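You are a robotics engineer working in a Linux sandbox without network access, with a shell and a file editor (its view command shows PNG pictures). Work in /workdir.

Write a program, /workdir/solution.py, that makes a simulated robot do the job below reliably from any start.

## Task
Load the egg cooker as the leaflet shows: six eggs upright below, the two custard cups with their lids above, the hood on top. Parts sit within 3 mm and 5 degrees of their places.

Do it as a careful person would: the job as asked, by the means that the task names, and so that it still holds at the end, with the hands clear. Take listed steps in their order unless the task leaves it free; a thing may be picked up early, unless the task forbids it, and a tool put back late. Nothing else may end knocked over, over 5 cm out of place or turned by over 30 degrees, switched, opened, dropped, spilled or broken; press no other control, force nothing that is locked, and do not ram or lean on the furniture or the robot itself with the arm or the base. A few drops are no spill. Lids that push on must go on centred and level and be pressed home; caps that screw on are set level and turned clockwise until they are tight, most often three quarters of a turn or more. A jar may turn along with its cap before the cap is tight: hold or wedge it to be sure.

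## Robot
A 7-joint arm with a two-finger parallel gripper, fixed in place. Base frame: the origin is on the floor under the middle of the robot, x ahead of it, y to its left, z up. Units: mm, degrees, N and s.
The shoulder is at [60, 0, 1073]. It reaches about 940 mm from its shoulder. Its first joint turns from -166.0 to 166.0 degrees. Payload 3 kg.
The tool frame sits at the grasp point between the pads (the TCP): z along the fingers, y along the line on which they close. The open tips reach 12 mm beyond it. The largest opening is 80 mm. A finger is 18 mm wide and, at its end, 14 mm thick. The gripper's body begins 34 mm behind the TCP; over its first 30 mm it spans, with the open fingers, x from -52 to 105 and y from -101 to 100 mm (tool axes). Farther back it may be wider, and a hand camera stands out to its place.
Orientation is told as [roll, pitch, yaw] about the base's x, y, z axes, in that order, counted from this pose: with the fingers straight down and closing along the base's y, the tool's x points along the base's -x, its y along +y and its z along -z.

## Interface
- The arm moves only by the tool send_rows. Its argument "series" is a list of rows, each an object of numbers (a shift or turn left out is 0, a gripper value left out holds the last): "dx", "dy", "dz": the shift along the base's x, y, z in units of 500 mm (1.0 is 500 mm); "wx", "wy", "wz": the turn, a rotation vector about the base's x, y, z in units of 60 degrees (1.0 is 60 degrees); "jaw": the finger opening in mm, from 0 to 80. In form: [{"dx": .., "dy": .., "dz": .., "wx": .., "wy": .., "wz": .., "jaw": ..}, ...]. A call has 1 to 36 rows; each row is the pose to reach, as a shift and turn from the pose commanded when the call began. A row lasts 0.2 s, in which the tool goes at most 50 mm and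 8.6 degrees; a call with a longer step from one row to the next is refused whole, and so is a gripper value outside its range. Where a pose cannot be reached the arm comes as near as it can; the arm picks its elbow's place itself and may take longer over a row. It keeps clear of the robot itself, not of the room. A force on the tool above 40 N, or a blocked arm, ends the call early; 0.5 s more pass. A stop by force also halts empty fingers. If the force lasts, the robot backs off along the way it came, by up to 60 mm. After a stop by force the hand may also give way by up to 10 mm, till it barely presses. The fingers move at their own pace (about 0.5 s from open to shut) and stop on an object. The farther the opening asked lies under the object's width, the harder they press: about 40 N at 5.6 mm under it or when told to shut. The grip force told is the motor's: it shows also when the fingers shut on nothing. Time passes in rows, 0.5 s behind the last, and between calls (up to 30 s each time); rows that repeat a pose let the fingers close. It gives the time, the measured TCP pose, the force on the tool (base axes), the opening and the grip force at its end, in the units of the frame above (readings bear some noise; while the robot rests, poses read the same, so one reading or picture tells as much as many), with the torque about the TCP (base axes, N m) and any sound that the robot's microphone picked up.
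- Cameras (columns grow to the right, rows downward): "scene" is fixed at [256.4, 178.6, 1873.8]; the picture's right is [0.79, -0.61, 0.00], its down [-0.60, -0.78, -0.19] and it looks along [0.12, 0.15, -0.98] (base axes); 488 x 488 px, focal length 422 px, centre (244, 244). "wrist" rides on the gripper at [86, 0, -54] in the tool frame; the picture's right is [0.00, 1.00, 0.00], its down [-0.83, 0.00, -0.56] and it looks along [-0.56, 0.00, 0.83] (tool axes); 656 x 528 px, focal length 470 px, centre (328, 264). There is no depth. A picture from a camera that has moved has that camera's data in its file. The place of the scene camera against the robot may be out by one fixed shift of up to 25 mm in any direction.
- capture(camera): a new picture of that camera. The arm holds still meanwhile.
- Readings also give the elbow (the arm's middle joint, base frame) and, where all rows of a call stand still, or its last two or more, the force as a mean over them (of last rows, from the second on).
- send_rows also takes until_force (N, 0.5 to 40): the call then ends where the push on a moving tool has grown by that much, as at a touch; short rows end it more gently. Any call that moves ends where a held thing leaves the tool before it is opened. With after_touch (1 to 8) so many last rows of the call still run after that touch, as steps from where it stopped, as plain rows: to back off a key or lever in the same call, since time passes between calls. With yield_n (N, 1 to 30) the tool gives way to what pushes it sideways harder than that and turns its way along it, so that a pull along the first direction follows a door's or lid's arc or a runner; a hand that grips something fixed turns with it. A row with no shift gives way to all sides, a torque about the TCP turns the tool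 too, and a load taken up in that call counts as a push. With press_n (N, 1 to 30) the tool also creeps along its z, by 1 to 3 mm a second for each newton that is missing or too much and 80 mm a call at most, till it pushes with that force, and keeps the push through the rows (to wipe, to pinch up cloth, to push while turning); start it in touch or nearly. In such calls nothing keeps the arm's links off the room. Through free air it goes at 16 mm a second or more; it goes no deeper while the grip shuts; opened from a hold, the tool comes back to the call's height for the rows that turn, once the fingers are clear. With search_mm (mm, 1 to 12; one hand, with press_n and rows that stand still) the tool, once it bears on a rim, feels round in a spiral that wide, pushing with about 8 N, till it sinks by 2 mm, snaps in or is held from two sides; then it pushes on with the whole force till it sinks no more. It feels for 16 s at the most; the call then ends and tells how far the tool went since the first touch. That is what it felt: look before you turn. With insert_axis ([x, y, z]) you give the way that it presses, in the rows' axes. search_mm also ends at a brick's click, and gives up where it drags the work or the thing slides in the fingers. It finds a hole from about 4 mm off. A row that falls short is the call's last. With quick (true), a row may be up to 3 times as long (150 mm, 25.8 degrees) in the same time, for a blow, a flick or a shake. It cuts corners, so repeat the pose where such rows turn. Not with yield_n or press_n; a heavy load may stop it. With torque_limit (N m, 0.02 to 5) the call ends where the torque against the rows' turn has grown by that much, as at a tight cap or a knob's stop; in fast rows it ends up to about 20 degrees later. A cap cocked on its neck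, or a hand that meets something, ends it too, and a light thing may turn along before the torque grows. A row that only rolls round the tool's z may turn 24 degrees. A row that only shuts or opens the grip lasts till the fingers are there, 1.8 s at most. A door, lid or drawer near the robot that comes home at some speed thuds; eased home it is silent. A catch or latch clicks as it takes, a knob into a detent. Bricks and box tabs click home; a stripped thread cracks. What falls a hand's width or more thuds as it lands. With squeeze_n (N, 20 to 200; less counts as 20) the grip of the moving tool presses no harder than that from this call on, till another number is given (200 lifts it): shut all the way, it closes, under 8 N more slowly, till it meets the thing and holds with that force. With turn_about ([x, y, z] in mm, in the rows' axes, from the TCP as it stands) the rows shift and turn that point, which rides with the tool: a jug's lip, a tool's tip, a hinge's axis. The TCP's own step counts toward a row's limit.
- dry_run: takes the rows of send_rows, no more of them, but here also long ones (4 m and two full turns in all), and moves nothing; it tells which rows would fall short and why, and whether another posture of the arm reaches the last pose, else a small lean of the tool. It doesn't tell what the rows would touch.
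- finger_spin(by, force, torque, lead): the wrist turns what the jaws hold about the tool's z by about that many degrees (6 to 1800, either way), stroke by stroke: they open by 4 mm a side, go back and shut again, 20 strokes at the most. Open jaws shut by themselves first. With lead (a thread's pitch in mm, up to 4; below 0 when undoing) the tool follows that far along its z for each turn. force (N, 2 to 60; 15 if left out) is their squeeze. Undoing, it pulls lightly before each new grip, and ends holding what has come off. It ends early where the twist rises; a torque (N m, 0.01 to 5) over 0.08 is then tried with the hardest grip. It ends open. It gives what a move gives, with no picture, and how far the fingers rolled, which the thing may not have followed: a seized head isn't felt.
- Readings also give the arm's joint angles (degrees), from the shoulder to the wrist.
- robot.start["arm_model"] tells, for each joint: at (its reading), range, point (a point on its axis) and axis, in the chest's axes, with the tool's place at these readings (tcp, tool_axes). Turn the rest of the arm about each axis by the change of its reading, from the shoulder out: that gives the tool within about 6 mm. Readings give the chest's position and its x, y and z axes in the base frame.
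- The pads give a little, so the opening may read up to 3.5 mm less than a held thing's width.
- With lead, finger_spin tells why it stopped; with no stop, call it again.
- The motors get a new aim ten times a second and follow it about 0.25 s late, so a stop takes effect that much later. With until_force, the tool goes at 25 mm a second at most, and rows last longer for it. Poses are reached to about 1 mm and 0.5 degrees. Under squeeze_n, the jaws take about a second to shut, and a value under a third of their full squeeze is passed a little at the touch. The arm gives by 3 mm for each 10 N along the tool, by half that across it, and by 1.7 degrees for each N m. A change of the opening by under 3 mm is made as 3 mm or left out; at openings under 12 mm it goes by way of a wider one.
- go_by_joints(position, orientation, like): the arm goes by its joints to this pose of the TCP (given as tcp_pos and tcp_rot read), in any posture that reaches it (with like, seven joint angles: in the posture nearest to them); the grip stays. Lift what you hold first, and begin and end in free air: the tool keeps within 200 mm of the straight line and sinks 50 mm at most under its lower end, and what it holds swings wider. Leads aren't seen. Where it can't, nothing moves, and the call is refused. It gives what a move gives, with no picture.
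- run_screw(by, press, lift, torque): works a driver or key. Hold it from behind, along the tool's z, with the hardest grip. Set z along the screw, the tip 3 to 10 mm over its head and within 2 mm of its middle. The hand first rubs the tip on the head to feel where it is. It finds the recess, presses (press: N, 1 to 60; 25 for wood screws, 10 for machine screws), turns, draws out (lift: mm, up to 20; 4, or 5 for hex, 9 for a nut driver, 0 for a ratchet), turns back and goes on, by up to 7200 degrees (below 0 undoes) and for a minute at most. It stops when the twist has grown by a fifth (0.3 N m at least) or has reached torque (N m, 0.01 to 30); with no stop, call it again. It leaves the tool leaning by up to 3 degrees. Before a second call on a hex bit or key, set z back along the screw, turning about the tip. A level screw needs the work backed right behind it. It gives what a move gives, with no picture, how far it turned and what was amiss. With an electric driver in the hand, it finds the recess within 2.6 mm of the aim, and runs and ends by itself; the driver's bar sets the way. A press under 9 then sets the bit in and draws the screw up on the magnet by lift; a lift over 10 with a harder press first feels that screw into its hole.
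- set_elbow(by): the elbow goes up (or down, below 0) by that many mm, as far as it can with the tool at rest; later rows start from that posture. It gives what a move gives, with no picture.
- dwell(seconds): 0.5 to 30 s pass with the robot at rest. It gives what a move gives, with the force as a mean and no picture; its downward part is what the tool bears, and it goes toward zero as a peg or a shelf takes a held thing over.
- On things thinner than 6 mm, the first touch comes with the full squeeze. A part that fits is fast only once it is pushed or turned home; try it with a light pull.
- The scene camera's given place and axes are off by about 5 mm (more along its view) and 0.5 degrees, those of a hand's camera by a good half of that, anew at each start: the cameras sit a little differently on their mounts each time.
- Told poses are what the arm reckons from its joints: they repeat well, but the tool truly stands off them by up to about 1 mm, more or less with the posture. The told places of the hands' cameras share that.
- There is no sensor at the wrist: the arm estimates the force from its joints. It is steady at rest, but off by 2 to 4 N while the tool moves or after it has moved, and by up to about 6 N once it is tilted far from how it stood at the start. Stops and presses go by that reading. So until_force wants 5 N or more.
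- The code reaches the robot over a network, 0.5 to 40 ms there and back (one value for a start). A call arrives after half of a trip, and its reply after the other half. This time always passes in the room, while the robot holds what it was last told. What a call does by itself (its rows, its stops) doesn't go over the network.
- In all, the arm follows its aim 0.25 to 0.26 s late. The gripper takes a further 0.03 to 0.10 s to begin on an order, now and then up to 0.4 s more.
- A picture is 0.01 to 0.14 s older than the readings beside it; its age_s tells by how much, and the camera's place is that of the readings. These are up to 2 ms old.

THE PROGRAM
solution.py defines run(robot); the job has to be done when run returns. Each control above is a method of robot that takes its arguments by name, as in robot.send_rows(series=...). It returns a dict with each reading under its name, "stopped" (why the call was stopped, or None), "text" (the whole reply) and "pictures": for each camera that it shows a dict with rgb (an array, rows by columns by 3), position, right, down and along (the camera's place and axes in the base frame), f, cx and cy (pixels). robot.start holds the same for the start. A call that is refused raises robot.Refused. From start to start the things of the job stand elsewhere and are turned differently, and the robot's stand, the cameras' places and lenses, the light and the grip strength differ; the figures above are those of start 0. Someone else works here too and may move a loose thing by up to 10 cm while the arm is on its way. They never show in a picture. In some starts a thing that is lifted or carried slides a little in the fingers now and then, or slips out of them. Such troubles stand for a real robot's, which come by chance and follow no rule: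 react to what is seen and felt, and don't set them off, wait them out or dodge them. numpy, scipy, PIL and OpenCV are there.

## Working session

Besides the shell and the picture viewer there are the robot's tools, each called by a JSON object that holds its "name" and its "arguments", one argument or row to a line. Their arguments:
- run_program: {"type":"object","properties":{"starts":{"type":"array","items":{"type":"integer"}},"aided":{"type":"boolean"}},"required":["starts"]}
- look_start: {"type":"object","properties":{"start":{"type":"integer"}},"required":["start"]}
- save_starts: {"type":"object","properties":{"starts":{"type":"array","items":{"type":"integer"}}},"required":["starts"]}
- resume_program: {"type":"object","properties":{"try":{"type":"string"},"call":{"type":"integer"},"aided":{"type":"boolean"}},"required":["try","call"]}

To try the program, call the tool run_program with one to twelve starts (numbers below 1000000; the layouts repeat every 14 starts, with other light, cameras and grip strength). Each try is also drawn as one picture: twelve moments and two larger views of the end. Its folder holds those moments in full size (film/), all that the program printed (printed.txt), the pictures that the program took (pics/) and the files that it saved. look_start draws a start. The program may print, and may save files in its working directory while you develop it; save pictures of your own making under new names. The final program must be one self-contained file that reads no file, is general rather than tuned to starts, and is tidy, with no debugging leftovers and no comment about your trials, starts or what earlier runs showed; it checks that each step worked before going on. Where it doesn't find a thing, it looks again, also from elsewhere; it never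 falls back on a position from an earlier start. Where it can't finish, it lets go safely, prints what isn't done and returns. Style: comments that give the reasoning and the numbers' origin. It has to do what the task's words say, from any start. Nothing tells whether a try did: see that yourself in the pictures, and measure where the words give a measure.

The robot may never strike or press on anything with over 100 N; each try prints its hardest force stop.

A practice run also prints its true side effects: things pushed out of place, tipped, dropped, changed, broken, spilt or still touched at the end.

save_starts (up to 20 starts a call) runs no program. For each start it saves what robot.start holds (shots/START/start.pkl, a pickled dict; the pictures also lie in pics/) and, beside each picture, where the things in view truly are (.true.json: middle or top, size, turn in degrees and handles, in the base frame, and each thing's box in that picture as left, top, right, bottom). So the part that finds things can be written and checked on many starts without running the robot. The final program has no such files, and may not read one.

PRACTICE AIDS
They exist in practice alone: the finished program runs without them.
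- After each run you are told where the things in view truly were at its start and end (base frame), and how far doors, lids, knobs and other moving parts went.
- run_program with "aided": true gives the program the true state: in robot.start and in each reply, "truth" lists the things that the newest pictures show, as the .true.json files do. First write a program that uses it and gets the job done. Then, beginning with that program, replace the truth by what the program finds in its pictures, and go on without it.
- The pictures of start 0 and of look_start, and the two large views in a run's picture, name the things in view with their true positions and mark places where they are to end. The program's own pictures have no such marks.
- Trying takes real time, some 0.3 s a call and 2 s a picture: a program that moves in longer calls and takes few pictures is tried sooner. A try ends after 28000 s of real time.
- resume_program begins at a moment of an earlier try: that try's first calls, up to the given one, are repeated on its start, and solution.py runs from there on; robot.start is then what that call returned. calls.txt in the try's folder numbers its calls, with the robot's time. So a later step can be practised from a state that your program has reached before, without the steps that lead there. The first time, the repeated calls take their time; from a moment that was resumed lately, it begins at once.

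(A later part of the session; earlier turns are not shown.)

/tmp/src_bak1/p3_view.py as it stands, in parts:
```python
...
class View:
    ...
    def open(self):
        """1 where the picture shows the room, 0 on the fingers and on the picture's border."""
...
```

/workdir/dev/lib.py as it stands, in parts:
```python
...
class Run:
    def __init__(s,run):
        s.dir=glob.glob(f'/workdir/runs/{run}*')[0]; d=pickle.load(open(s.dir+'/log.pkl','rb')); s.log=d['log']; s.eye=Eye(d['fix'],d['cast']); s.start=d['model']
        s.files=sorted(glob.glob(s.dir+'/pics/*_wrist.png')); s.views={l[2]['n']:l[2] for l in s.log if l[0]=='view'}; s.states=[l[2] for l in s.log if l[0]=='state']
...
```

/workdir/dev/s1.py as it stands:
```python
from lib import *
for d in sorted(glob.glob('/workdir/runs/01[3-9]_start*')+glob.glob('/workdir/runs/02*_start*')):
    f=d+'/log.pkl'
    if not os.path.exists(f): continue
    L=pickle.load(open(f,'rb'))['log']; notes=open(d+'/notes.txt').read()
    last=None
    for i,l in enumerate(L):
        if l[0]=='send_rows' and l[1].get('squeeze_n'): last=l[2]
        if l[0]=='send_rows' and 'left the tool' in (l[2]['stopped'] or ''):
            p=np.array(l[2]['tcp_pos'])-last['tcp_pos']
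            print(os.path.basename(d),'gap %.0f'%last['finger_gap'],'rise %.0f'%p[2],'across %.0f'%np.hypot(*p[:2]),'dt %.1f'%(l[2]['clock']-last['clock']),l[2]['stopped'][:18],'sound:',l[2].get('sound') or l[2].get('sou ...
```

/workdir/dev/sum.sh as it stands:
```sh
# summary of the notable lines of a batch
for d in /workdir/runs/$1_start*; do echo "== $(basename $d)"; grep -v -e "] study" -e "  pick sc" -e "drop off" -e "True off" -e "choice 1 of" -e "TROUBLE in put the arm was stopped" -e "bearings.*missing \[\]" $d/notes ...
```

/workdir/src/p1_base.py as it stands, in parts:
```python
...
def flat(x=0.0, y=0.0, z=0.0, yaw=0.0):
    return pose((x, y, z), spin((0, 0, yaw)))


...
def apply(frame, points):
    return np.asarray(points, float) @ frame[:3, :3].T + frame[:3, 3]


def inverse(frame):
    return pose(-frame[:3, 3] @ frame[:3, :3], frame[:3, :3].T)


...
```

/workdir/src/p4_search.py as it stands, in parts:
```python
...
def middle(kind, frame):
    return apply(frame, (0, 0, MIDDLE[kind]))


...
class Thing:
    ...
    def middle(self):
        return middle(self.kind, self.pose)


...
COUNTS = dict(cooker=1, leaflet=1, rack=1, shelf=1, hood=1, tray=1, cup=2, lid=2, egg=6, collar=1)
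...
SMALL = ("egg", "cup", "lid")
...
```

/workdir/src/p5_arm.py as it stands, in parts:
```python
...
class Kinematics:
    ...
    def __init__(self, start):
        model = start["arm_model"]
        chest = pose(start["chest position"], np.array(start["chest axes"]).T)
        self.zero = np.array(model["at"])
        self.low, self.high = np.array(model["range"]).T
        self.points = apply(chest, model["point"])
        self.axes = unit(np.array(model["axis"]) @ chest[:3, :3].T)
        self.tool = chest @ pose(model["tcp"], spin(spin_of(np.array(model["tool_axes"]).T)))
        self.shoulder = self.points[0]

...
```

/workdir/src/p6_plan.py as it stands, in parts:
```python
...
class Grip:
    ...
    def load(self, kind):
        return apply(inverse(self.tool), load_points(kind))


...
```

{"name": "run_program", "arguments": {
  "starts": [211,144,220,221,222,223,224,226],
  "aided": true
}}

```text
start 211: the program ran to its end; ended at 819 s after 359 calls; force stops 0; side effects: none; picture: runs/023_start211/film.png
truly, at the start (base frame, mm): egg rack middle [98.0, 515.0, 769.0], turned -45.0 degrees; egg middle [477.0, 84.0, 782.0], turned -45.0 degrees; egg middle [494.0, 202.0, 776.0], turned -71.0 degrees; egg middle [752.0, 20.0, 762.0], turned 31.0 degrees; egg middle [633.0, 94.0, 776.0], turned -163.0 degrees; egg middle [565.0, -4.0, 782.0], turned -45.0 degrees; egg middle [600.0, 166.0, 776.0], turned 42.0 degrees; steam collar middle [231.0, 684.0, 779.0], turned -131.0 degrees; cup shelf middle [310.0, 281.0, 766.0], turned -45.0 degrees; custard cup middle [264.0, 508.0, 768.0], turned -68.0 degrees; cup lid middle [174.0, 378.0, 761.0], turned 10.0 degrees; custard cup middle [547.0, 292.0, 768.0], turned -45.0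 degrees; steam hood middle [743.0, 251.0, 793.0], turned -114.0 degrees; egg cooker middle [420.0, 392.0, 778.0], turned -45.0 degrees; black work board middle [380.0, 352.0, 752.0], turned -45.0 degrees; egg cooker leaflet middle [581.0, 585.0, 873.0], turned -42.0 degrees
truly, at the end (base frame, mm): egg rack middle [424.0, 394.0, 815.0], turned -45.0 degrees; egg middle [446.0, 329.0, 814.0], turned -31.0 degrees; steam collar middle [423.0, 394.0, 831.0], turned -45.0 degrees; cup shelf middle [423.0, 395.0, 869.0], turned -45.0 degrees; custard cup middle [460.0, 358.0, 875.0], turned 37.0 degrees; cup lid middle [386.0, 432.0, 902.0], turned -33.0 degrees; custard cup middle [387.0, 432.0, 875.0], turned -25.0 degrees; cup lid middle [459.0, 357.0, 902.0], turned -3.0 degrees; steam hood middle [424.0, 394.0, 900.0], turned -45.0 degrees; egg cooker middle [420.0, 392.0, 778.0], turned -45.0 degrees; black work board middle [380.0, 352.0, 752.0], turned -45.0 degrees
the cup was moved
the cooker is loaded

start 144: the program ran to its end; ended at 828 s after 371 calls; force stops 0; side effects: none; picture: runs/023_start144/film.png
truly, at the start (base frame, mm): egg rack middle [204.0, 550.0, 769.0], turned -45.0 degrees; egg middle [741.0, -25.0, 762.0], turned 178.0 degrees; egg middle [627.0, 163.0, 782.0], turned -45.0 degrees; egg middle [627.0, 76.0, 782.0], turned -45.0 degrees; egg middle [695.0, 243.0, 776.0], turned -125.0 degrees; egg middle [518.0, 141.0, 776.0], turned 113.0 degrees; egg middle [715.0, 76.0, 782.0], turned -45.0 degrees; steam collar middle [319.0, 757.0, 778.0], turned -43.0 degrees; cup shelf middle [416.0, 317.0, 766.0], turned -45.0 degrees; custard cup middle [426.0, 554.0, 768.0], turned -45.0 degrees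; cup lid middle [344.0, 474.0, 761.0], turned -55.0 degrees; custard cup middle [732.0, 343.0, 768.0], turned 140.0 degrees; cup lid middle [557.0, 232.0, 761.0], turned -45.0 degrees; steam hood middle [858.0, 161.0, 792.0], turned 92.0 degrees; black work board middle [486.0, 387.0, 752.0], turned -45.0 degrees; egg cooker middle [526.0, 427.0, 778.0], turned -45.0 degrees
truly, at the end (base frame, mm): egg rack middle [529.0, 431.0, 815.0], turned -45.0 degrees; steam collar middle [529.0, 430.0, 831.0], turned -45.0 degrees; cup shelf middle [529.0, 431.0, 869.0], turned -45.0 degrees; custard cup middle [566.0, 394.0, 875.0], turned 75.0 degrees; cup lid middle [492.0, 467.0, 902.0], turned 21.0 degrees; custard cup middle [492.0, 467.0, 875.0], turned 140.0 degrees; cup lid middle [566.0, 394.0, 902.0], turned 16.0 degrees; steam hood middle [529.0, 431.0, 900.0], turned 135.0 degrees; egg cooker middle [526.0, 427.0, 778.0], turned -45.0 degrees; black work board middle [487.0, 388.0, 752.0], turned -45.0 degrees
the cooker is loaded

start 220: the program ran to its end; ended at 893 s after 387 calls; force stops 0; side effects: none; picture: runs/023_start220/film.png
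truly, at the start (base frame, mm): egg rack middle [98.0, 656.0, 769.0], turned -45.0 degrees; egg middle [378.0, 298.0, 776.0], turned 65.0 degrees; egg middle [510.0, 381.0, 776.0], turned 134.0 degrees; egg middle [660.0, 231.0, 776.0], turned -57.0 degrees; egg middle [565.0, 226.0, 781.0], turned -45.0 degrees; egg middle [622.0, 49.0, 762.0], turned -155.0 degrees; egg middle [609.0, 182.0, 781.0], turned -45.0 degrees; steam collar middle [196.0, 805.0, 779.0], turned -55.0 degrees; cup shelf middle [310.0, 423.0, 766.0], turned -45.0 degrees; custard cup middle [311.0, 643.0, 768.0], turned 131.0 degrees; cup lid middle [243.0, 597.0, 761.0], turned 160.0 degrees; custard cup middle [569.0, 433.0, 768.0], turned -135.0 degrees; cup lid middle [451.0, 338.0, 761.0], turned -45.0 degrees; steam hood middle [714.0, 346.0, 793.0], turned -67.0 degrees; egg cooker middle [420.0, 533.0, 778.0], turned -45.0 degrees; black work board middle [380.0, 494.0, 752.0], turned -45.0 degrees
truly, at the end (base frame, mm): egg rack middle [424.0, 536.0, 815.0], turned -45.0 degrees; egg middle [402.0, 514.0, 814.0], turned 52.0 degrees; egg middle [446.0, 470.0, 814.0], turned 3.0 degrees; steam collar middle [424.0, 536.0, 831.0], turned -45.0 degrees; cup shelf middle [423.0, 536.0, 869.0], turned -45.0 degrees; custard cup middle [387.0, 572.0, 875.0], turned -79.0 degrees; cup lid middle [387.0, 571.0, 902.0], turned -95.0 degrees; custard cup middle [460.0, 499.0, 875.0], turned -177.0 degrees; cup lid middle [460.0, 499.0, 902.0], turned -75.0 degrees; steam hood middle [423.0, 536.0, 900.0], turned -45.0 degrees; egg cooker middle [420.0, 533.0, 778.0], turned -45.0 degrees; black work board middle [380.0, 494.0, 752.0], turned -45.0 degrees
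the arm was stopped: stopped in row 5: the held thing left the tool; the commanded pose is now the measured one
the arm was stopped: stopped in row 10: the held thing left the tool; the commanded pose is now the measured one
the cooker is loaded

start 221: the program ran to its end; ended at 892 s after 391 calls; force stops 0; side effects: none; picture: runs/023_start221/film.png
truly, at the start (base frame, mm): egg rack middle [133.0, 550.0, 769.0], turned -45.0 degrees; egg middle [513.0, 119.0, 782.0], turned -45.0 degrees; egg middle [556.0, 163.0, 782.0], turned -45.0 degrees; egg middle [556.0, 76.0, 782.0], turned -45.0 degrees; egg middle [685.0, -55.0, 761.0], turned -95.0 degrees; egg middle [600.0, 32.0, 782.0], turned -45.0 degrees; egg middle [528.0, 223.0, 776.0], turned -59.0 degrees; steam collar middle [253.0, 670.0, 779.0], turned -45.0 degrees; cup shelf middle [345.0, 317.0, 766.0], turned -45.0 degrees; custard cup middle [356.0, 554.0, 768.0], turned -45.0 degrees; cup lid middle [260.0, 458.0, 761.0], turned -45.0 degrees; custard cup middle [625.0, 284.0, 768.0], turned 66.0 degrees; cup lid middle [402.0, 165.0, 761.0], turned 62.0 degrees; steam hood middle [753.0, 156.0, 793.0], turned 28.0 degrees; black work board middle [416.0, 387.0, 752.0], turned -45.0 degrees; egg cooker middle [455.0, 427.0, 778.0], turned -45.0 degrees
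truly, at the end (base frame, mm): egg rack middle [459.0, 430.0, 815.0], turned -45.0 degrees; egg middle [437.0, 408.0, 814.0], turned -112.0 degrees; egg middle [481.0, 364.0, 813.0], turned -120.0 degrees; egg middle [393.0, 452.0, 815.0], turned -165.0 degrees; egg middle [525.0, 408.0, 813.0], turned -90.0 degrees; steam collar middle [459.0, 431.0, 831.0], turned -45.0 degrees; cup shelf middle [459.0, 431.0, 869.0], turned -45.0 degrees; custard cup middle [422.0, 467.0, 875.0], turned 105.0 degrees; cup lid middle [496.0, 394.0, 902.0], turned -105.0 degrees; custard cup middle [496.0, 395.0, 875.0], turned 67.0 degrees; cup lid middle [422.0, 467.0, 902.0], turned 62.0 degrees; steam hood middle [460.0, 430.0, 900.0], turned 135.0 degrees; egg cooker middle [455.0, 427.0, 778.0], turned -45.0 degrees; black work board middle [416.0, 388.0, 752.0], turned -45.0 degrees
the cooker is loaded

start 222: the program ran to its end; ended at 900 s after 392 calls; force stops 0; side effects: none; picture: runs/023_start222/film.png
truly, at the start (base frame, mm): egg rack middle [133.0, 621.0, 769.0], turned -45.0 degrees; egg middle [513.0, 190.0, 781.0], turned -45.0 degrees; egg middle [699.0, 39.0, 761.0], turned 4.0 degrees; egg middle [683.0, 355.0, 776.0], turned 157.0 degrees; egg middle [600.0, 190.0, 781.0], turned -45.0 degrees; egg middle [728.0, 79.0, 762.0], turned 49.0 degrees; egg middle [644.0, 146.0, 781.0], turned -45.0 degrees; steam collar middle [256.0, 802.0, 779.0], turned -165.0 degrees; cup shelf middle [345.0, 387.0, 766.0], turned -45.0 degrees; custard cup middle [332.0, 596.0, 768.0], turned -110.0 degrees; cup lid middle [262.0, 548.0, 761.0], turned 45.0 degrees; custard cup middle [619.0, 429.0, 768.0], turned 103.0 degrees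; cup lid middle [486.0, 290.0, 761.0], turned 149.0 degrees; steam hood middle [757.0, 215.0, 793.0], turned 124.0 degrees
truly, at the end (base frame, mm): egg rack middle [459.0, 501.0, 815.0], turned -45.0 degrees; egg middle [437.0, 479.0, 814.0], turned -41.0 degrees; egg middle [481.0, 435.0, 814.0], turned 7.0 degrees; steam collar middle [459.0, 501.0, 831.0], turned 135.0 degrees; cup shelf middle [458.0, 501.0, 869.0], turned -45.0 degrees; custard cup middle [422.0, 537.0, 875.0], turned 26.0 degrees; cup lid middle [495.0, 464.0, 902.0], turned 86.0 degrees; custard cup middle [495.0, 464.0, 875.0], turned 73.0 degrees; cup lid middle [421.0, 538.0, 902.0], turned 178.0 degrees; steam hood middle [458.0, 501.0, 900.0], turned 135.0 degrees; egg cooker middle [455.0, 498.0, 778.0], turned -45.0 degrees; black work board middle [416.0, 458.0, 752.0], turned -45.0 degrees
the cooker is loaded

start 223: the program ran to its end; ended at 882 s after 376 calls; force stops 0; side effects: none; picture: runs/023_start223/film.png
truly, at the start (base frame, mm): egg rack middle [129.0, 757.0, 769.0], turned -41.0 degrees; egg middle [725.0, 155.0, 776.0], turned -104.0 degrees; egg middle [495.0, 303.0, 776.0], turned -173.0 degrees; egg middle [605.0, 419.0, 776.0], turned -44.0 degrees; egg middle [671.0, 261.0, 782.0], turned -45.0 degrees; egg middle [689.0, 344.0, 776.0], turned 91.0 degrees; egg middle [770.0, 250.0, 776.0], turned 126.0 degrees; steam collar middle [324.0, 812.0, 779.0], turned -45.0 degrees; cup shelf middle [402.0, 449.0, 766.0], turned 140.0 degrees; custard cup middle [426.0, 695.0, 768.0], turned -45.0 degrees; cup lid middle [346.0, 630.0, 761.0], turned -50.0 degrees; custard cup middle [653.0, 469.0, 768.0], turned -45.0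 degrees; cup lid middle [557.0, 373.0, 761.0], turned -45.0 degrees; steam hood middle [832.0, 430.0, 793.0], turned -123.0 degrees
truly, at the end (base frame, mm): egg rack middle [529.0, 572.0, 815.0], turned -45.0 degrees; egg middle [507.0, 550.0, 814.0], turned -86.0 degrees; egg middle [463.0, 594.0, 814.0], turned 101.0 degrees; egg middle [551.0, 507.0, 814.0], turned 148.0 degrees; steam collar middle [529.0, 571.0, 831.0], turned -45.0 degrees; cup shelf middle [529.0, 571.0, 869.0], turned 135.0 degrees; cup lid middle [491.0, 609.0, 902.0], turned 55.0 degrees; cup lid middle [565.0, 535.0, 902.0], turned -75.0 degrees; steam hood middle [529.0, 572.0, 900.0], turned -45.0 degrees
found no way to grip the cup
the cooker is loaded

start 224: the program ran to its end; ended at 848 s after 369 calls; force stops 0; side effects: none; picture: runs/023_start224/film.png
truly, at the start (base frame, mm): egg rack middle [53.0, 583.0, 769.0], turned 142.0 degrees; egg middle [390.0, 185.0, 776.0], turned 98.0 degrees; egg middle [521.0, 199.0, 782.0], turned -45.0 degrees; egg middle [745.0, 99.0, 762.0], turned -3.0 degrees; egg middle [608.0, 375.0, 776.0], turned 108.0 degrees; egg middle [570.0, 6.0, 776.0], turned 46.0 degrees; egg middle [609.0, 111.0, 782.0], turned -45.0 degrees; steam collar middle [233.0, 784.0, 778.0], turned 175.0 degrees; cup shelf middle [310.0, 352.0, 766.0], turned -45.0 degrees; custard cup middle [320.0, 589.0, 768.0], turned -45.0 degrees; cup lid middle [153.0, 403.0, 760.0], turned -122.0 degrees; custard cup middle [510.0, 323.0, 768.0], turned -24.0 degrees; cup lid middle [453.0, 242.0, 761.0], turned 51.0 degrees; steam hood middle [742.0, 288.0, 793.0], turned 29.0 degrees; egg cooker middle [420.0, 462.0, 778.0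], turned -45.0 degrees; black work board middle [380.0, 423.0, 752.0], turned -45.0 degrees
truly, at the end (base frame, mm): egg rack middle [423.0, 466.0, 815.0], turned 135.0 degrees; egg middle [445.0, 400.0, 813.0], turned -30.0 degrees; steam collar middle [424.0, 465.0, 831.0], turned 135.0 degrees; cup shelf middle [423.0, 466.0, 869.0], turned -45.0 degrees; custard cup middle [387.0, 501.0, 875.0], turned 90.0 degrees; cup lid middle [386.0, 502.0, 902.0], turned -93.0 degrees; custard cup middle [460.0, 429.0, 875.0], turned -69.0 degrees; cup lid middle [460.0, 429.0, 902.0], turned 67.0 degrees; steam hood middle [423.0, 466.0, 900.0], turned 135.0 degrees; egg cooker middle [420.0, 462.0, 778.0], turned -45.0 degrees; black work board middle [380.0, 423.0, 752.0], turned -45.0 degrees
the cooker is loaded

start 226: the program ran to its end; ended at 838 s after 370 calls; force stops 0; side effects: none; picture: runs/023_start226/film.png
truly, at the start (base frame, mm): egg rack middle [98.0, 515.0, 769.0], turned -45.0 degrees; egg middle [477.0, 84.0, 782.0], turned -45.0 degrees; egg middle [632.0, 301.0, 776.0], turned -136.0 degrees; egg middle [521.0, 40.0, 782.0], turned -45.0 degrees; egg middle [418.0, 111.0, 776.0], turned 140.0 degrees; egg middle [607.0, -123.0, 762.0], turned 80.0 degrees; egg middle [656.0, -60.0, 762.0], turned -121.0 degrees; steam collar middle [200.0, 726.0, 777.0], turned 154.0 degrees; cup shelf middle [310.0, 281.0, 766.0], turned -45.0 degrees; custard cup middle [350.0, 544.0, 768.0], turned 121.0 degrees; cup lid middle [200.0, 407.0, 761.0], turned -4.0 degrees; custard cup middle [547.0, 292.0, 768.0], turned -45.0 degrees; cup lid middle [494.0, 221.0, 761.0], turned 105.0 degrees; steam hood middle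 [713.0, 158.0, 793.0], turned 121.0 degrees
truly, at the end (base frame, mm): egg rack middle [424.0, 395.0, 815.0], turned -45.0 degrees; egg middle [446.0, 329.0, 813.0], turned -60.0 degrees; steam collar middle [423.0, 395.0, 831.0], turned 135.0 degrees; cup shelf middle [423.0, 395.0, 869.0], turned -45.0 degrees; custard cup middle [461.0, 359.0, 875.0], turned -29.0 degrees; cup lid middle [460.0, 358.0, 902.0], turned -64.0 degrees; custard cup middle [386.0, 432.0, 875.0], turned -105.0 degrees; cup lid middle [386.0, 432.0, 902.0], turned 90.0 degrees; steam hood middle [423.0, 395.0, 900.0], turned 135.0 degrees; egg cooker middle [420.0, 392.0, 778.0], turned -45.0 degrees; black work board middle [380.0, 352.0, 752.0], turned -45.0 degrees
the cooker is loaded
```

```bash
cd /workdir/dev && sh sum.sh 023 150; python s1.py | tail -3; python a2.py 023
```

```text
== 023_start144
[33|p16] bearings fix [-2.3  2.7 -0.2] floor 748.9 missing ['egg']
[78|p32] SEARCH egg missing []
[371|p102] cpu 62 MB 288 undone [] clock [826.4]
== 023_start211
[248|p69] TROUBLE in pick the cup was moved
[255|p71] SEARCH cup missing []
[359|p96] cpu 59 MB 251 undone [] clock [816.8]
== 023_start220
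[106|p34]   STOP: stopped in row 5: the held thing left the tool [0.7, -0.2, 0.2] gap 23.3
[114|p36] SEARCH egg missing []
[293|p79]   STOP: stopped in row 10: the held thing left the tool; the command [510.7, 381.1, 831.4] [-1.3, -0.7, 1.2] gap 0.0
[301|p81] SEARCH cup missing []
[387|p101] cpu 66 MB 249 undone [] clock [891.3]
== 023_start221
[72|p26]  check egg False off [ 1.6 -0.1 -1.6] 3.3 true-est [-0.5 -0.6 -0.8] tilt 3/3.1 | free 0.79  
[92|p31]  check egg False off [-1.3  1.7 -0.6] 11.2 true-est [-0.6 -0.6 -0.7] tilt 10/11.1 | free 0.88  
[187|p53]  check egg False off [ 0.5  0.9 -2.5] 0.5 true-est [-0.2 -0.6 -0.9] tilt 1/0.6 | free 0.82  
[206|p58]  check egg False off [-0.3  0.9 -0.7] 7.6 true-est [-0.6 -0.7 -0.6] tilt 8/7.5 | free 0.92  
[385|p101]  check hood False off [ 2.2  0.2 -1.9] 0.1 true-est [-1.1 -1.  -0.3] tilt 0/0.1 dyaw -0.2 | free 0.73 seated 0.56 
[391|p103] cpu 64 MB 250 undone [] clock [890.4]
== 023_start222
[140|p43]  plan egg [] choice 2 of 3 2s
[392|p101] cpu 61 MB 246 undone [] clock [898.2]
== 023_start223
[136|p41]  check egg False off [-0.2  0.7 -0.8] 3.9 true-est [ 1.1 -1.  -0.3] tilt 3/3.8 | free 0.93  
[184|p53]  check egg False off [-0.6  0.3 -0.9] 4.0 true-est [ 1.5 -1.6 -0.1] tilt 3/3.9 | free 0.91  
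[264|p73]  plan cup [] choice None of 1 0s
[268|p75]  plan cup [] choice None of 1 0s
[268|p75]  plan cup ['lid'] choice None of 1 0s
[268|p75]  plan cup ['hood'] choice None of 1 1s
[268|p75] TROUBLE in make_room found no way to grip the cup
[274|p77]  plan cup [] choice None of 1 0s
[274|p77]  plan cup ['lid'] choice None of 1 0s
[376|p100] cpu 61 MB 247 undone [] clock [880.4]
== 023_start224
[74|p26]  check egg False off [-0.8  1.4 -1.5] 10.7 true-est [ 0.  -0.2 -0.3] tilt 11/10.7 | free 0.79  
[187|p53]  check egg False off [-0.2  0.9 -1.3] 9.0 true-est [-0.6  0.2 -0.6] tilt 9/8.9 | free 0.82  
[369|p96] cpu 61 MB 248 undone [] clock [844.3]
== 023_start226
[370|p96] cpu 60 MB 245 undone [] clock [835.6]
020_start213 gap 14 rise 168 across 1 dt 3.5 stopped in row 7:  sound: None
023_start220 gap 42 rise 30 across 27 dt 3.3 stopped in row 5:  sound: None
023_start220 gap 56 rise 51 across 78 dt 4.4 stopped in row 10: sound: None
023_start144 cooker est-true [0.3 0.6] dyaw -0.0 rack 1.2 egg 1.3 collar 0.2 shelf 1.2 cup 1.0 lid 1.0 hood 1.2
023_start211 cooker est-true [-0.4 -0.7] dyaw 0.0 rack 1.4 egg 1.4 collar 0.8 shelf 0.2 cup 1.0 lid 1.2 hood 1.4
023_start220 cooker est-true [0.2 0.1] dyaw 0.1 rack 1.2 egg 1.4 collar 1.2 shelf 0.2 cup 1.1 lid 1.9 hood 0.2
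023_start221 cooker est-true [1.1 1. ] dyaw 0.0 rack 1.2 egg 1.4 collar 1.7 shelf 1.7 cup 2.4 lid 1.7 hood 2.2
023_start222 cooker est-true [0.5 0.3] dyaw -0.0 rack 1.2 egg 1.4 collar 1.2 shelf 0.2 cup 1.1 lid 0.4 hood 0.2
023_start223 cooker est-true [-1.3  0.7] dyaw 0.0 rack 0.2 egg 1.0 collar 0.8 shelf 0.8 cup 1.1 lid 1.1 hood 0.2
023_start224 cooker est-true [0.3 0.4] dyaw -0.0 rack 1.2 egg 1.4 collar 1.2 shelf 1.2 cup 1.1 lid 1.0 hood 1.2
023_start226 cooker est-true [ 0.3 -0. ] dyaw 0.0 rack 1.2 egg 1.4 collar 0.2 shelf 0.2 cup 1.7 lid 0.4 hood 0.2
{'name': 'egg cooker', 'centre': [420.0, 392.0, 778.0], 'size': [214.0, 158.0, 60.0], 'yaw': -45.0, 'tilt': 0, 'foot_top_z': [748.0, 808.0]}
rack [1.18 1.26 1.43]
egg [1.17 1.41 1.42]
collar [1.02 1.33 1.66]
shelf [0.54 1.33 1.66]
cup [1.02 1.4  2.39]
lid [0.5  1.45 1.85]
hood [0.71 1.66 2.18]
```

```bash
cd /workdir/dev && sed -n '/\[24[0-9]|/,/\[33[0-9]|/p' ../runs/023_start223/notes.txt | cut -c1-190
```

```text
[243|p68] study cup [424.8 696.1 785.5] tilt 1 true-est [ 1.3 -1.2 -1.5] tilt 0/0.6
[248|p69]  pick sc 0.70/72 0.85/72 0.90/72 stance [-30.    0.  -19.8] gap 55.8/56.0 q3 -9
[253|p69]  drop off-seat [-0.1 -0.7  0.8] stance [ 90.  -0. -20.] force [-1.4 -0.3  0.2] gap 55.8
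[260|p71]  check cup True off [-0.8  1.4  0.1] 0.6 true-est [ 1.4 -0.8 -1. ] tilt 0/0.5 | free 0.63 seated 0.64 true-est [ 1.4 -0.8 -1. ] tilt 0/0.1
[264|p73] study cup [651.8 470.4 785.1] tilt 0 true-est [ 1.1 -1.3 -1.1] tilt 0/0.4
[264|p73]  plan cup [] choice None of 1 0s
[268|p75] study cup [651.8 470.3 785.4] tilt 1 true-est [ 1.2 -1.2 -1.4] tilt 0/0.5
[268|p75]  plan cup [] choice None of 1 0s
[268|p75]  plan cup ['lid'] choice None of 1 0s
[268|p75]  plan cup ['hood'] choice None of 1 1s
[268|p75] TROUBLE in make_room found no way to grip the cup
[274|p77] study cup [651.7 470.2 785.4] tilt 0 true-est [ 1.3 -1.1 -1.4] tilt 0/0.2
[274|p77]  plan cup [] choice None of 1 0s
[274|p77]  plan cup ['lid'] choice None of 1 0s
[278|p79] study hood [832.3 432.6 817.7] tilt 4 true-est [ 1.  -1.4 -0.3] tilt 4/4.1 dyaw -0.2
[283|p80]  pick sc 0.71/114 0.63/114 0.78/98 stance [ 56.3   1.3 -31.4] gap 13.7/14.0 q3 12
[288|p80]  drop off-seat [ 0.2  0.3 -0.6] stance [138.9   0.2 -35.5] force [-2.9 -1.3  5.8] gap 13.7
[295|p82] study cup [651.9 470.2 785. ] tilt 0 true-est [ 1.2 -1.2 -1. ] tilt 0/0.2
[301|p83]  pick sc 0.82/72 0.86/72 0.83/72 stance [135.2   0.  -10. ] gap 55.4/56.0 q3 0
[306|p83]  drop off-seat [-0.1  0.  -0. ] stance [ 90.    0.2 -10. ] force [-0.9  0.8  2.2] gap 55.4
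[312|p85]  check cup True off [-0.7  0.4 -0.4] 0.1 true-est [ 1.  -1.4 -0.8] tilt 0/0.2 | free 0.63 seated 0.63 true-est [ 1.  -1.2 -1.2] tilt 0/0.1
[316|p87] study lid [344.3 631.1 755.7] tilt 0 true-est [ 1.7 -1.1 -0.7] tilt 0/0.0
[321|p88]  pick sc 0.85/72 0.95/72 0.98/72 stance [15.2  0.   0.5] gap 14.4/16.0 q3 -14
[326|p88]  drop off-seat [0.2 0.3 0.4] stance [120.5  -0.2  -0.1] force [-1.2  0.1  6.6] gap 14.4
[333|p90]  check lid True off [-0.6  0.9 -0.5] 0.9 true-est [ 1.  -1.1 -0.7] tilt 0/0.8 | free 0.71 seated 0.67 true-est [ 1.1 -0.6 -1.1] tilt 0/0.1
```

View /workdir/runs/023_start223/film.png

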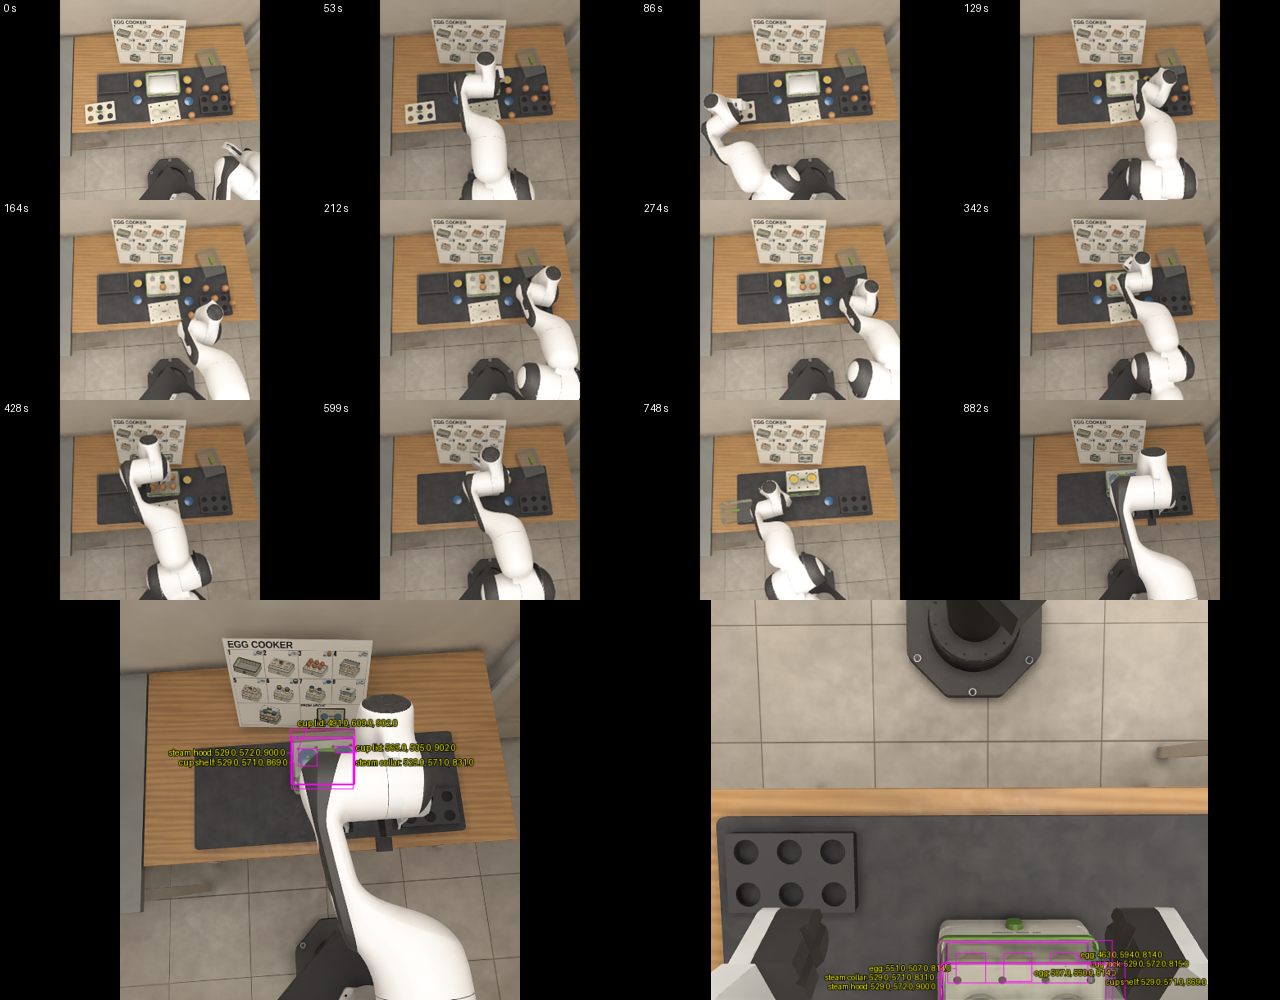

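```bash
cd /workdir/dev && for f in p1 p2 q1 r1; do echo "--- $f"; head -c 1800 $f.py; done; grep -n "def layout" -A8 util.py; grep -n COOKER util.py
```

```text
--- p1
import sys; sys.path.insert(0,'/workdir/dev')
import lib
from lib import *
G=lib.__dict__
# collect groups of views of one egg: (views, pose guess, true tilt)
groups=[]
for run in ('012','014_start2','014_start3','014_start12'):
    R=Run(run)
    for st in R.states:
        n=st['pics']
        if n<17 or n-1 not in R.views or R.views[n]['held']: continue
        tool=R.views[n]['tool']; V=[R.view(n-1),R.view(n)]
        eggs=[t for t in st['things'] if t[0]=='egg']
        for k,p,l in eggs:
            m=middle('egg',p); px=[v.project(m)[0] for v in V]
            if max(np.abs(x-V[0].middle).max() for x in px)<25:
                T=min((t for t in V[1].truth if t['name']=='egg'),key=lambda t:np.linalg.norm(m-t['centre']))
                if np.linalg.norm(m-T['centre'])<7: groups.append([V,p,T['tilt']])
print(len(groups))
def profile(c):
    t=np.linspace(0,np.pi,361); u=-np.cos(t)
    return np.column_stack([c[0]*np.sin(t)*(1-c[1]*u+c[3]*u*u),28+c[2]*u])
def evaluate(prof,show=True):
    G['EGG_PROFILE']=prof
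    th,res,err=[],[],[]
    for g in groups:
        V,p,tt=g; f=fit('egg',p,V,2.,(5,5,5,30,30,30)); err.append((tt,tilt(f.pose),f.score))
        for v in V:
            m=measure(v,'egg',f.pose,1.2); pc=inverse(v.camera)@f.pose
            r=m.misses(pc)*apply(pc,m.points)[:,2]/v.focal
            ok=(m.weights>.9)&(np.abs(r)<.8); th+=list(m.points[ok,2]); res+=list(-r[ok])
    th,res,err=np.array(th),np.array(res),np.array(err)
    b=np.array([0,1,3,6,10,15,20,25,30,35,40,45,50,53,55,57])
    print(' res',np.array([np.median(res[(th>=x)&(th<y)]) for x,y in zip(b,b[1:])]),'rms %.3f'%res.std())
    for lo,hi in((0,3),(3,15),(15,50),(50,120)):
        e=err[(err[:,0]>=lo)&(err[:,0]<hi)]; d=e[:,1]-e[:,0]; print('   tilt',lo,hi,len(e),'err %.2f +- %.2f score %.3--- p2
import sys; sys.path.insert(0,'/workdir/dev')
import lib
from lib import *
G=lib.__dict__
# collect groups of views of one egg: (views, pose guess, true tilt)
groups=[]
for run in ('012','014_start2','014_start3','014_start12'):
    R=Run(run)
    for st in R.states:
        n=st['pics']
        if n<17 or n-1 not in R.views or R.views[n]['held']: continue
        tool=R.views[n]['tool']; V=[R.view(n-1),R.view(n)]
        eggs=[t for t in st['things'] if t[0]=='egg']
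        for k,p,l in eggs:
            m=middle('egg',p); px=[v.project(m)[0] for v in V]
            if max(np.abs(x-V[0].middle).max() for x in px)<25:
                T=min((t for t in V[1].truth if t['name']=='egg'),key=lambda t:np.linalg.norm(m-t['centre']))
                if np.linalg.norm(m-T['centre'])<7: groups.append([V,p,T['tilt']])
print(len(groups))
def profile(c):
    t=np.linspace(0,np.pi,361); u=-np.cos(t)
    return np.column_stack([c[0]*np.sin(t)*(1-c[1]*u+c[3]*u*u),28+c[2]*u])
def evaluate(prof,show=True):
    G['EGG_PROFILE']=prof
    th,res,err=[],[],[]
    for g in groups:
        V,p,tt=g; f=fit('egg',p,V,2.,(5,5,5,30,30,30)); err.append((tt,tilt(f.pose),f.score))
        for v in V:
            m=measure(v,'egg',f.pose,1.2); pc=inverse(v.camera)@f.pose
            r=m.misses(pc)*apply(pc,m.points)[:,2]/v.focal
            ok=(m.weights>.9)&(np.abs(r)<.8); th+=list(m.points[ok,2]); res+=list(-r[ok])
    th,res,err=np.array(th),np.array(res),np.array(err)
    b=np.array([0,1,3,6,10,15,20,25,30,35,40,45,50,53,55,57])
    print(' res',np.array([np.median(res[(th>=x)&(th<y)]) for x,y in zip(b,b[1:])]),'rms %.3f'%res.std())
    for lo,hi in((0,3),(3,15),(15,50),(50,120)):
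        e=err[(err[:,0]>=lo)&(err[:,0]<hi)]; d=e[:,1]-e[:,0]; print('   tilt',lo,hi,len(e),'err %.2f +- %.2f score %.3--- q1
import sys; sys.path.insert(0,'/workdir/dev')
from lib import *
for s in (0,1,2,3,7,17,22,27):
    d=pickle.load(open(f'shots/{s}/start.pkl','rb'))
    tool=pose(d['tcp_pos'],Rotation.from_euler('xyz',d['tcp_rot'],degrees=True).as_matrix()@FINGERS_DOWN)
    m=inverse(tool)@told_camera(d['pictures']['wrist']); e=inverse(CAMERA_MOUNT)@m
    print(s,m[:3,3],spin_of(e[:3,:3]),round(d['pictures']['wrist']['f']),d['chest position'],d['tcp_pos'])
--- r1
import sys,time; sys.path.insert(0,'/workdir/dev')
from lib import *
R=Run('014_start2'); j=R.job(87); K=j.arm.kinematics
t=j.table.all('egg',False)[0]; P=j.planner(t); print(j.arm.joints,j.arm.stance)
G=egg_grips(t.pose); seats=[d for d in j.destinations(t) if d][0]
c=np.array([g.cost+P.cost(t.pose@g.tool,g.gap) for g in G]); print((c<np.inf).sum())
for i in np.argsort(c)[:14]:
    g=G[i]; T=t.pose@g.tool; w=P.route(j.arm.joints,j.arm.tool,T,g.gap)
    print(P.stance(T)[3:],'%.1f'%c[i],'%.1f'%min(P.cost(s@g.tool,g.gap) for s in seats),w and w[1].round(), w and P.best_seat(w[1],T,'egg',g,seats) is not None)
24:def layout(s): return [t for t in json.load(open(f'/workdir/shots/{s%14}/pics/000_scene.true.json'))['things'] if t['name'] not in('egg cooker','black work board')]
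23:COOKER={0:(420,462),1:(420,392),2:(420,392),3:(561,462),4:(526,427),5:(561,462),6:(491,392),7:(455,356),8:(455,498),9:(491,533),10:(420,533),11:(455,427),12:(455,498),13:(526,569)}
```

```bash
cd /workdir/dev && cat > lay.py <<'E'
from lib import *
L={}
for d in sorted(glob.glob('/workdir/runs/01[5-7]_start*')+glob.glob('/workdir/runs/02[03]_start*')):
    if not os.path.exists(d+'/log.pkl'): continue
    s=int(d.split('start')[-1]); R=Run(os.path.basename(d)); st=R.states[0]
    if len(st['things'])==17: L[s%14]=(s,st,R.start)
pickle.dump(L,open('layouts.pkl','wb'))
import matplotlib; matplotlib.use('Agg'); import matplotlib.pyplot as plt
fig,ax=plt.subplots(figsize=(14,6)); col=dict(zip(COUNTS,'k gray r orange g brown y b m c'.split()))
for k,(s,st,start) in sorted(L.items()):
    c=[t for t in st['things'] if t[0]=='cooker'][0][1]; F=flat(c[0,3],c[1,3],748,-45); gaps=[]
    for t in st['things']:
        p=inverse(F)@t[1]; m=middle(t[0],p)
        if t[0] in SMALL: ax.add_patch(plt.Circle(m[:2],6 if t[0]=='egg' else 10,color=col[t[0]],alpha=.6))
        elif t[0]!='leaflet': q=apply(p,[(97,65,0),(97,-65,0),(-97,-65,0),(-97,65,0),(97,65,0)]); ax.plot(q[:,0],q[:,1],color=col[t[0]],lw=.6)
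        else: q=apply(p,[(210,0,0),(-210,0,0)]); ax.plot(q[:,0],q[:,1],'gray')
    b=apply(inverse(F),(60,0,0)); ax.plot(*b[:2],'kx'); print(k,s,b[:2].round(),start['arm_model']['point'][0],start['chest position'])
ax.set_aspect('equal'); plt.tight_layout(); plt.savefig('/workdir/view/lay.png',dpi=80)
E
python lay.py
```

```text
Traceback (most recent call last):
  File "/workdir/dev/lay.py", line 8, in <module>
    import matplotlib; matplotlib.use('Agg'); import matplotlib.pyplot as plt
    ^^^^^^^^^^^^^^^^^
ModuleNotFoundError: No module named 'matplotlib'
```

View /workdir/view/lay.png

```text
The path /workdir/view/lay.png does not exist. Please provide a valid path.
```

```bash
cd /workdir/dev && cat > lay.py <<'E'
from lib import *
L=pickle.load(open('layouts.pkl','rb'))
im=np.full((800,1400,3),255,np.uint8); P=lambda q:np.int32(np.round(np.atleast_2d(q)[:,:2]*(1.1,-1.1)+(700,300)))
col=dict(zip(COUNTS,[(0,0,0),(128,128,128),(0,0,255),(0,140,255),(0,160,0),(40,70,120),(0,200,220),(255,0,0),(255,0,255),(200,200,0)]))
for k,(s,st,start) in sorted(L.items()):
    c=[t for t in st['things'] if t[0]=='cooker'][0][1]; F=flat(c[0,3],c[1,3],748,-45)
    for t in st['things']:
        p=inverse(F)@t[1]; m=middle(t[0],p)
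        if t[0] in SMALL: cv2.circle(im,P(m)[0],5 if t[0]=='egg' else 9,col[t[0]],-1)
        elif t[0]!='leaflet': cv2.polylines(im,[P(apply(p,[(97,65,0),(97,-65,0),(-97,-65,0),(-97,65,0)]))],True,col[t[0]])
        else: cv2.polylines(im,[P(apply(p,[(210,0,0),(-210,0,0)]))],True,col[t[0]])
    b=apply(inverse(F),(60,0,0)); print(k,s,b[:2].round(),start['chest position'],end='; ')
cv2.imwrite('/workdir/view/lay.png',im)
E
python lay.py
```

```text
0 224 [  72. -586.] [-0.1, 0.1, 1073.0]; 1 211 [  22. -535.] [-0.1, 0.1, 1073.0]; 2 226 [  22. -536.] [0.1, 0.0, 1073.0]; 3 213 [ -28. -686.] [-0.1, -0.0, 1073.0]; 4 214 [ -26. -635.] [0.1, -0.1, 1073.0]; 5 145 [ -27. -686.] [-0.1, 0.0, 1073.1]; 6 216 [ -28. -586.] [-0.1, 0.3, 1072.9]; 7 217 [ -28. -535.] [-0.0, 0.1, 1073.1]; 8 218 [  73. -636.] [0.0, 0.2, 1073.2]; 9 177 [  73. -686.] [0.0, 0.0, 1072.9]; 10 220 [ 122. -636.] [-0.0, 0.1, 1073.1]; 11 221 [  23. -587.] [0.1, -0.1, 1072.8]; 12 222 [  73. -636.] [0.0, 0.1, 1072.9]; 13 223 [  74. -735.] [0.0, -0.1, 1073.0]; 
```

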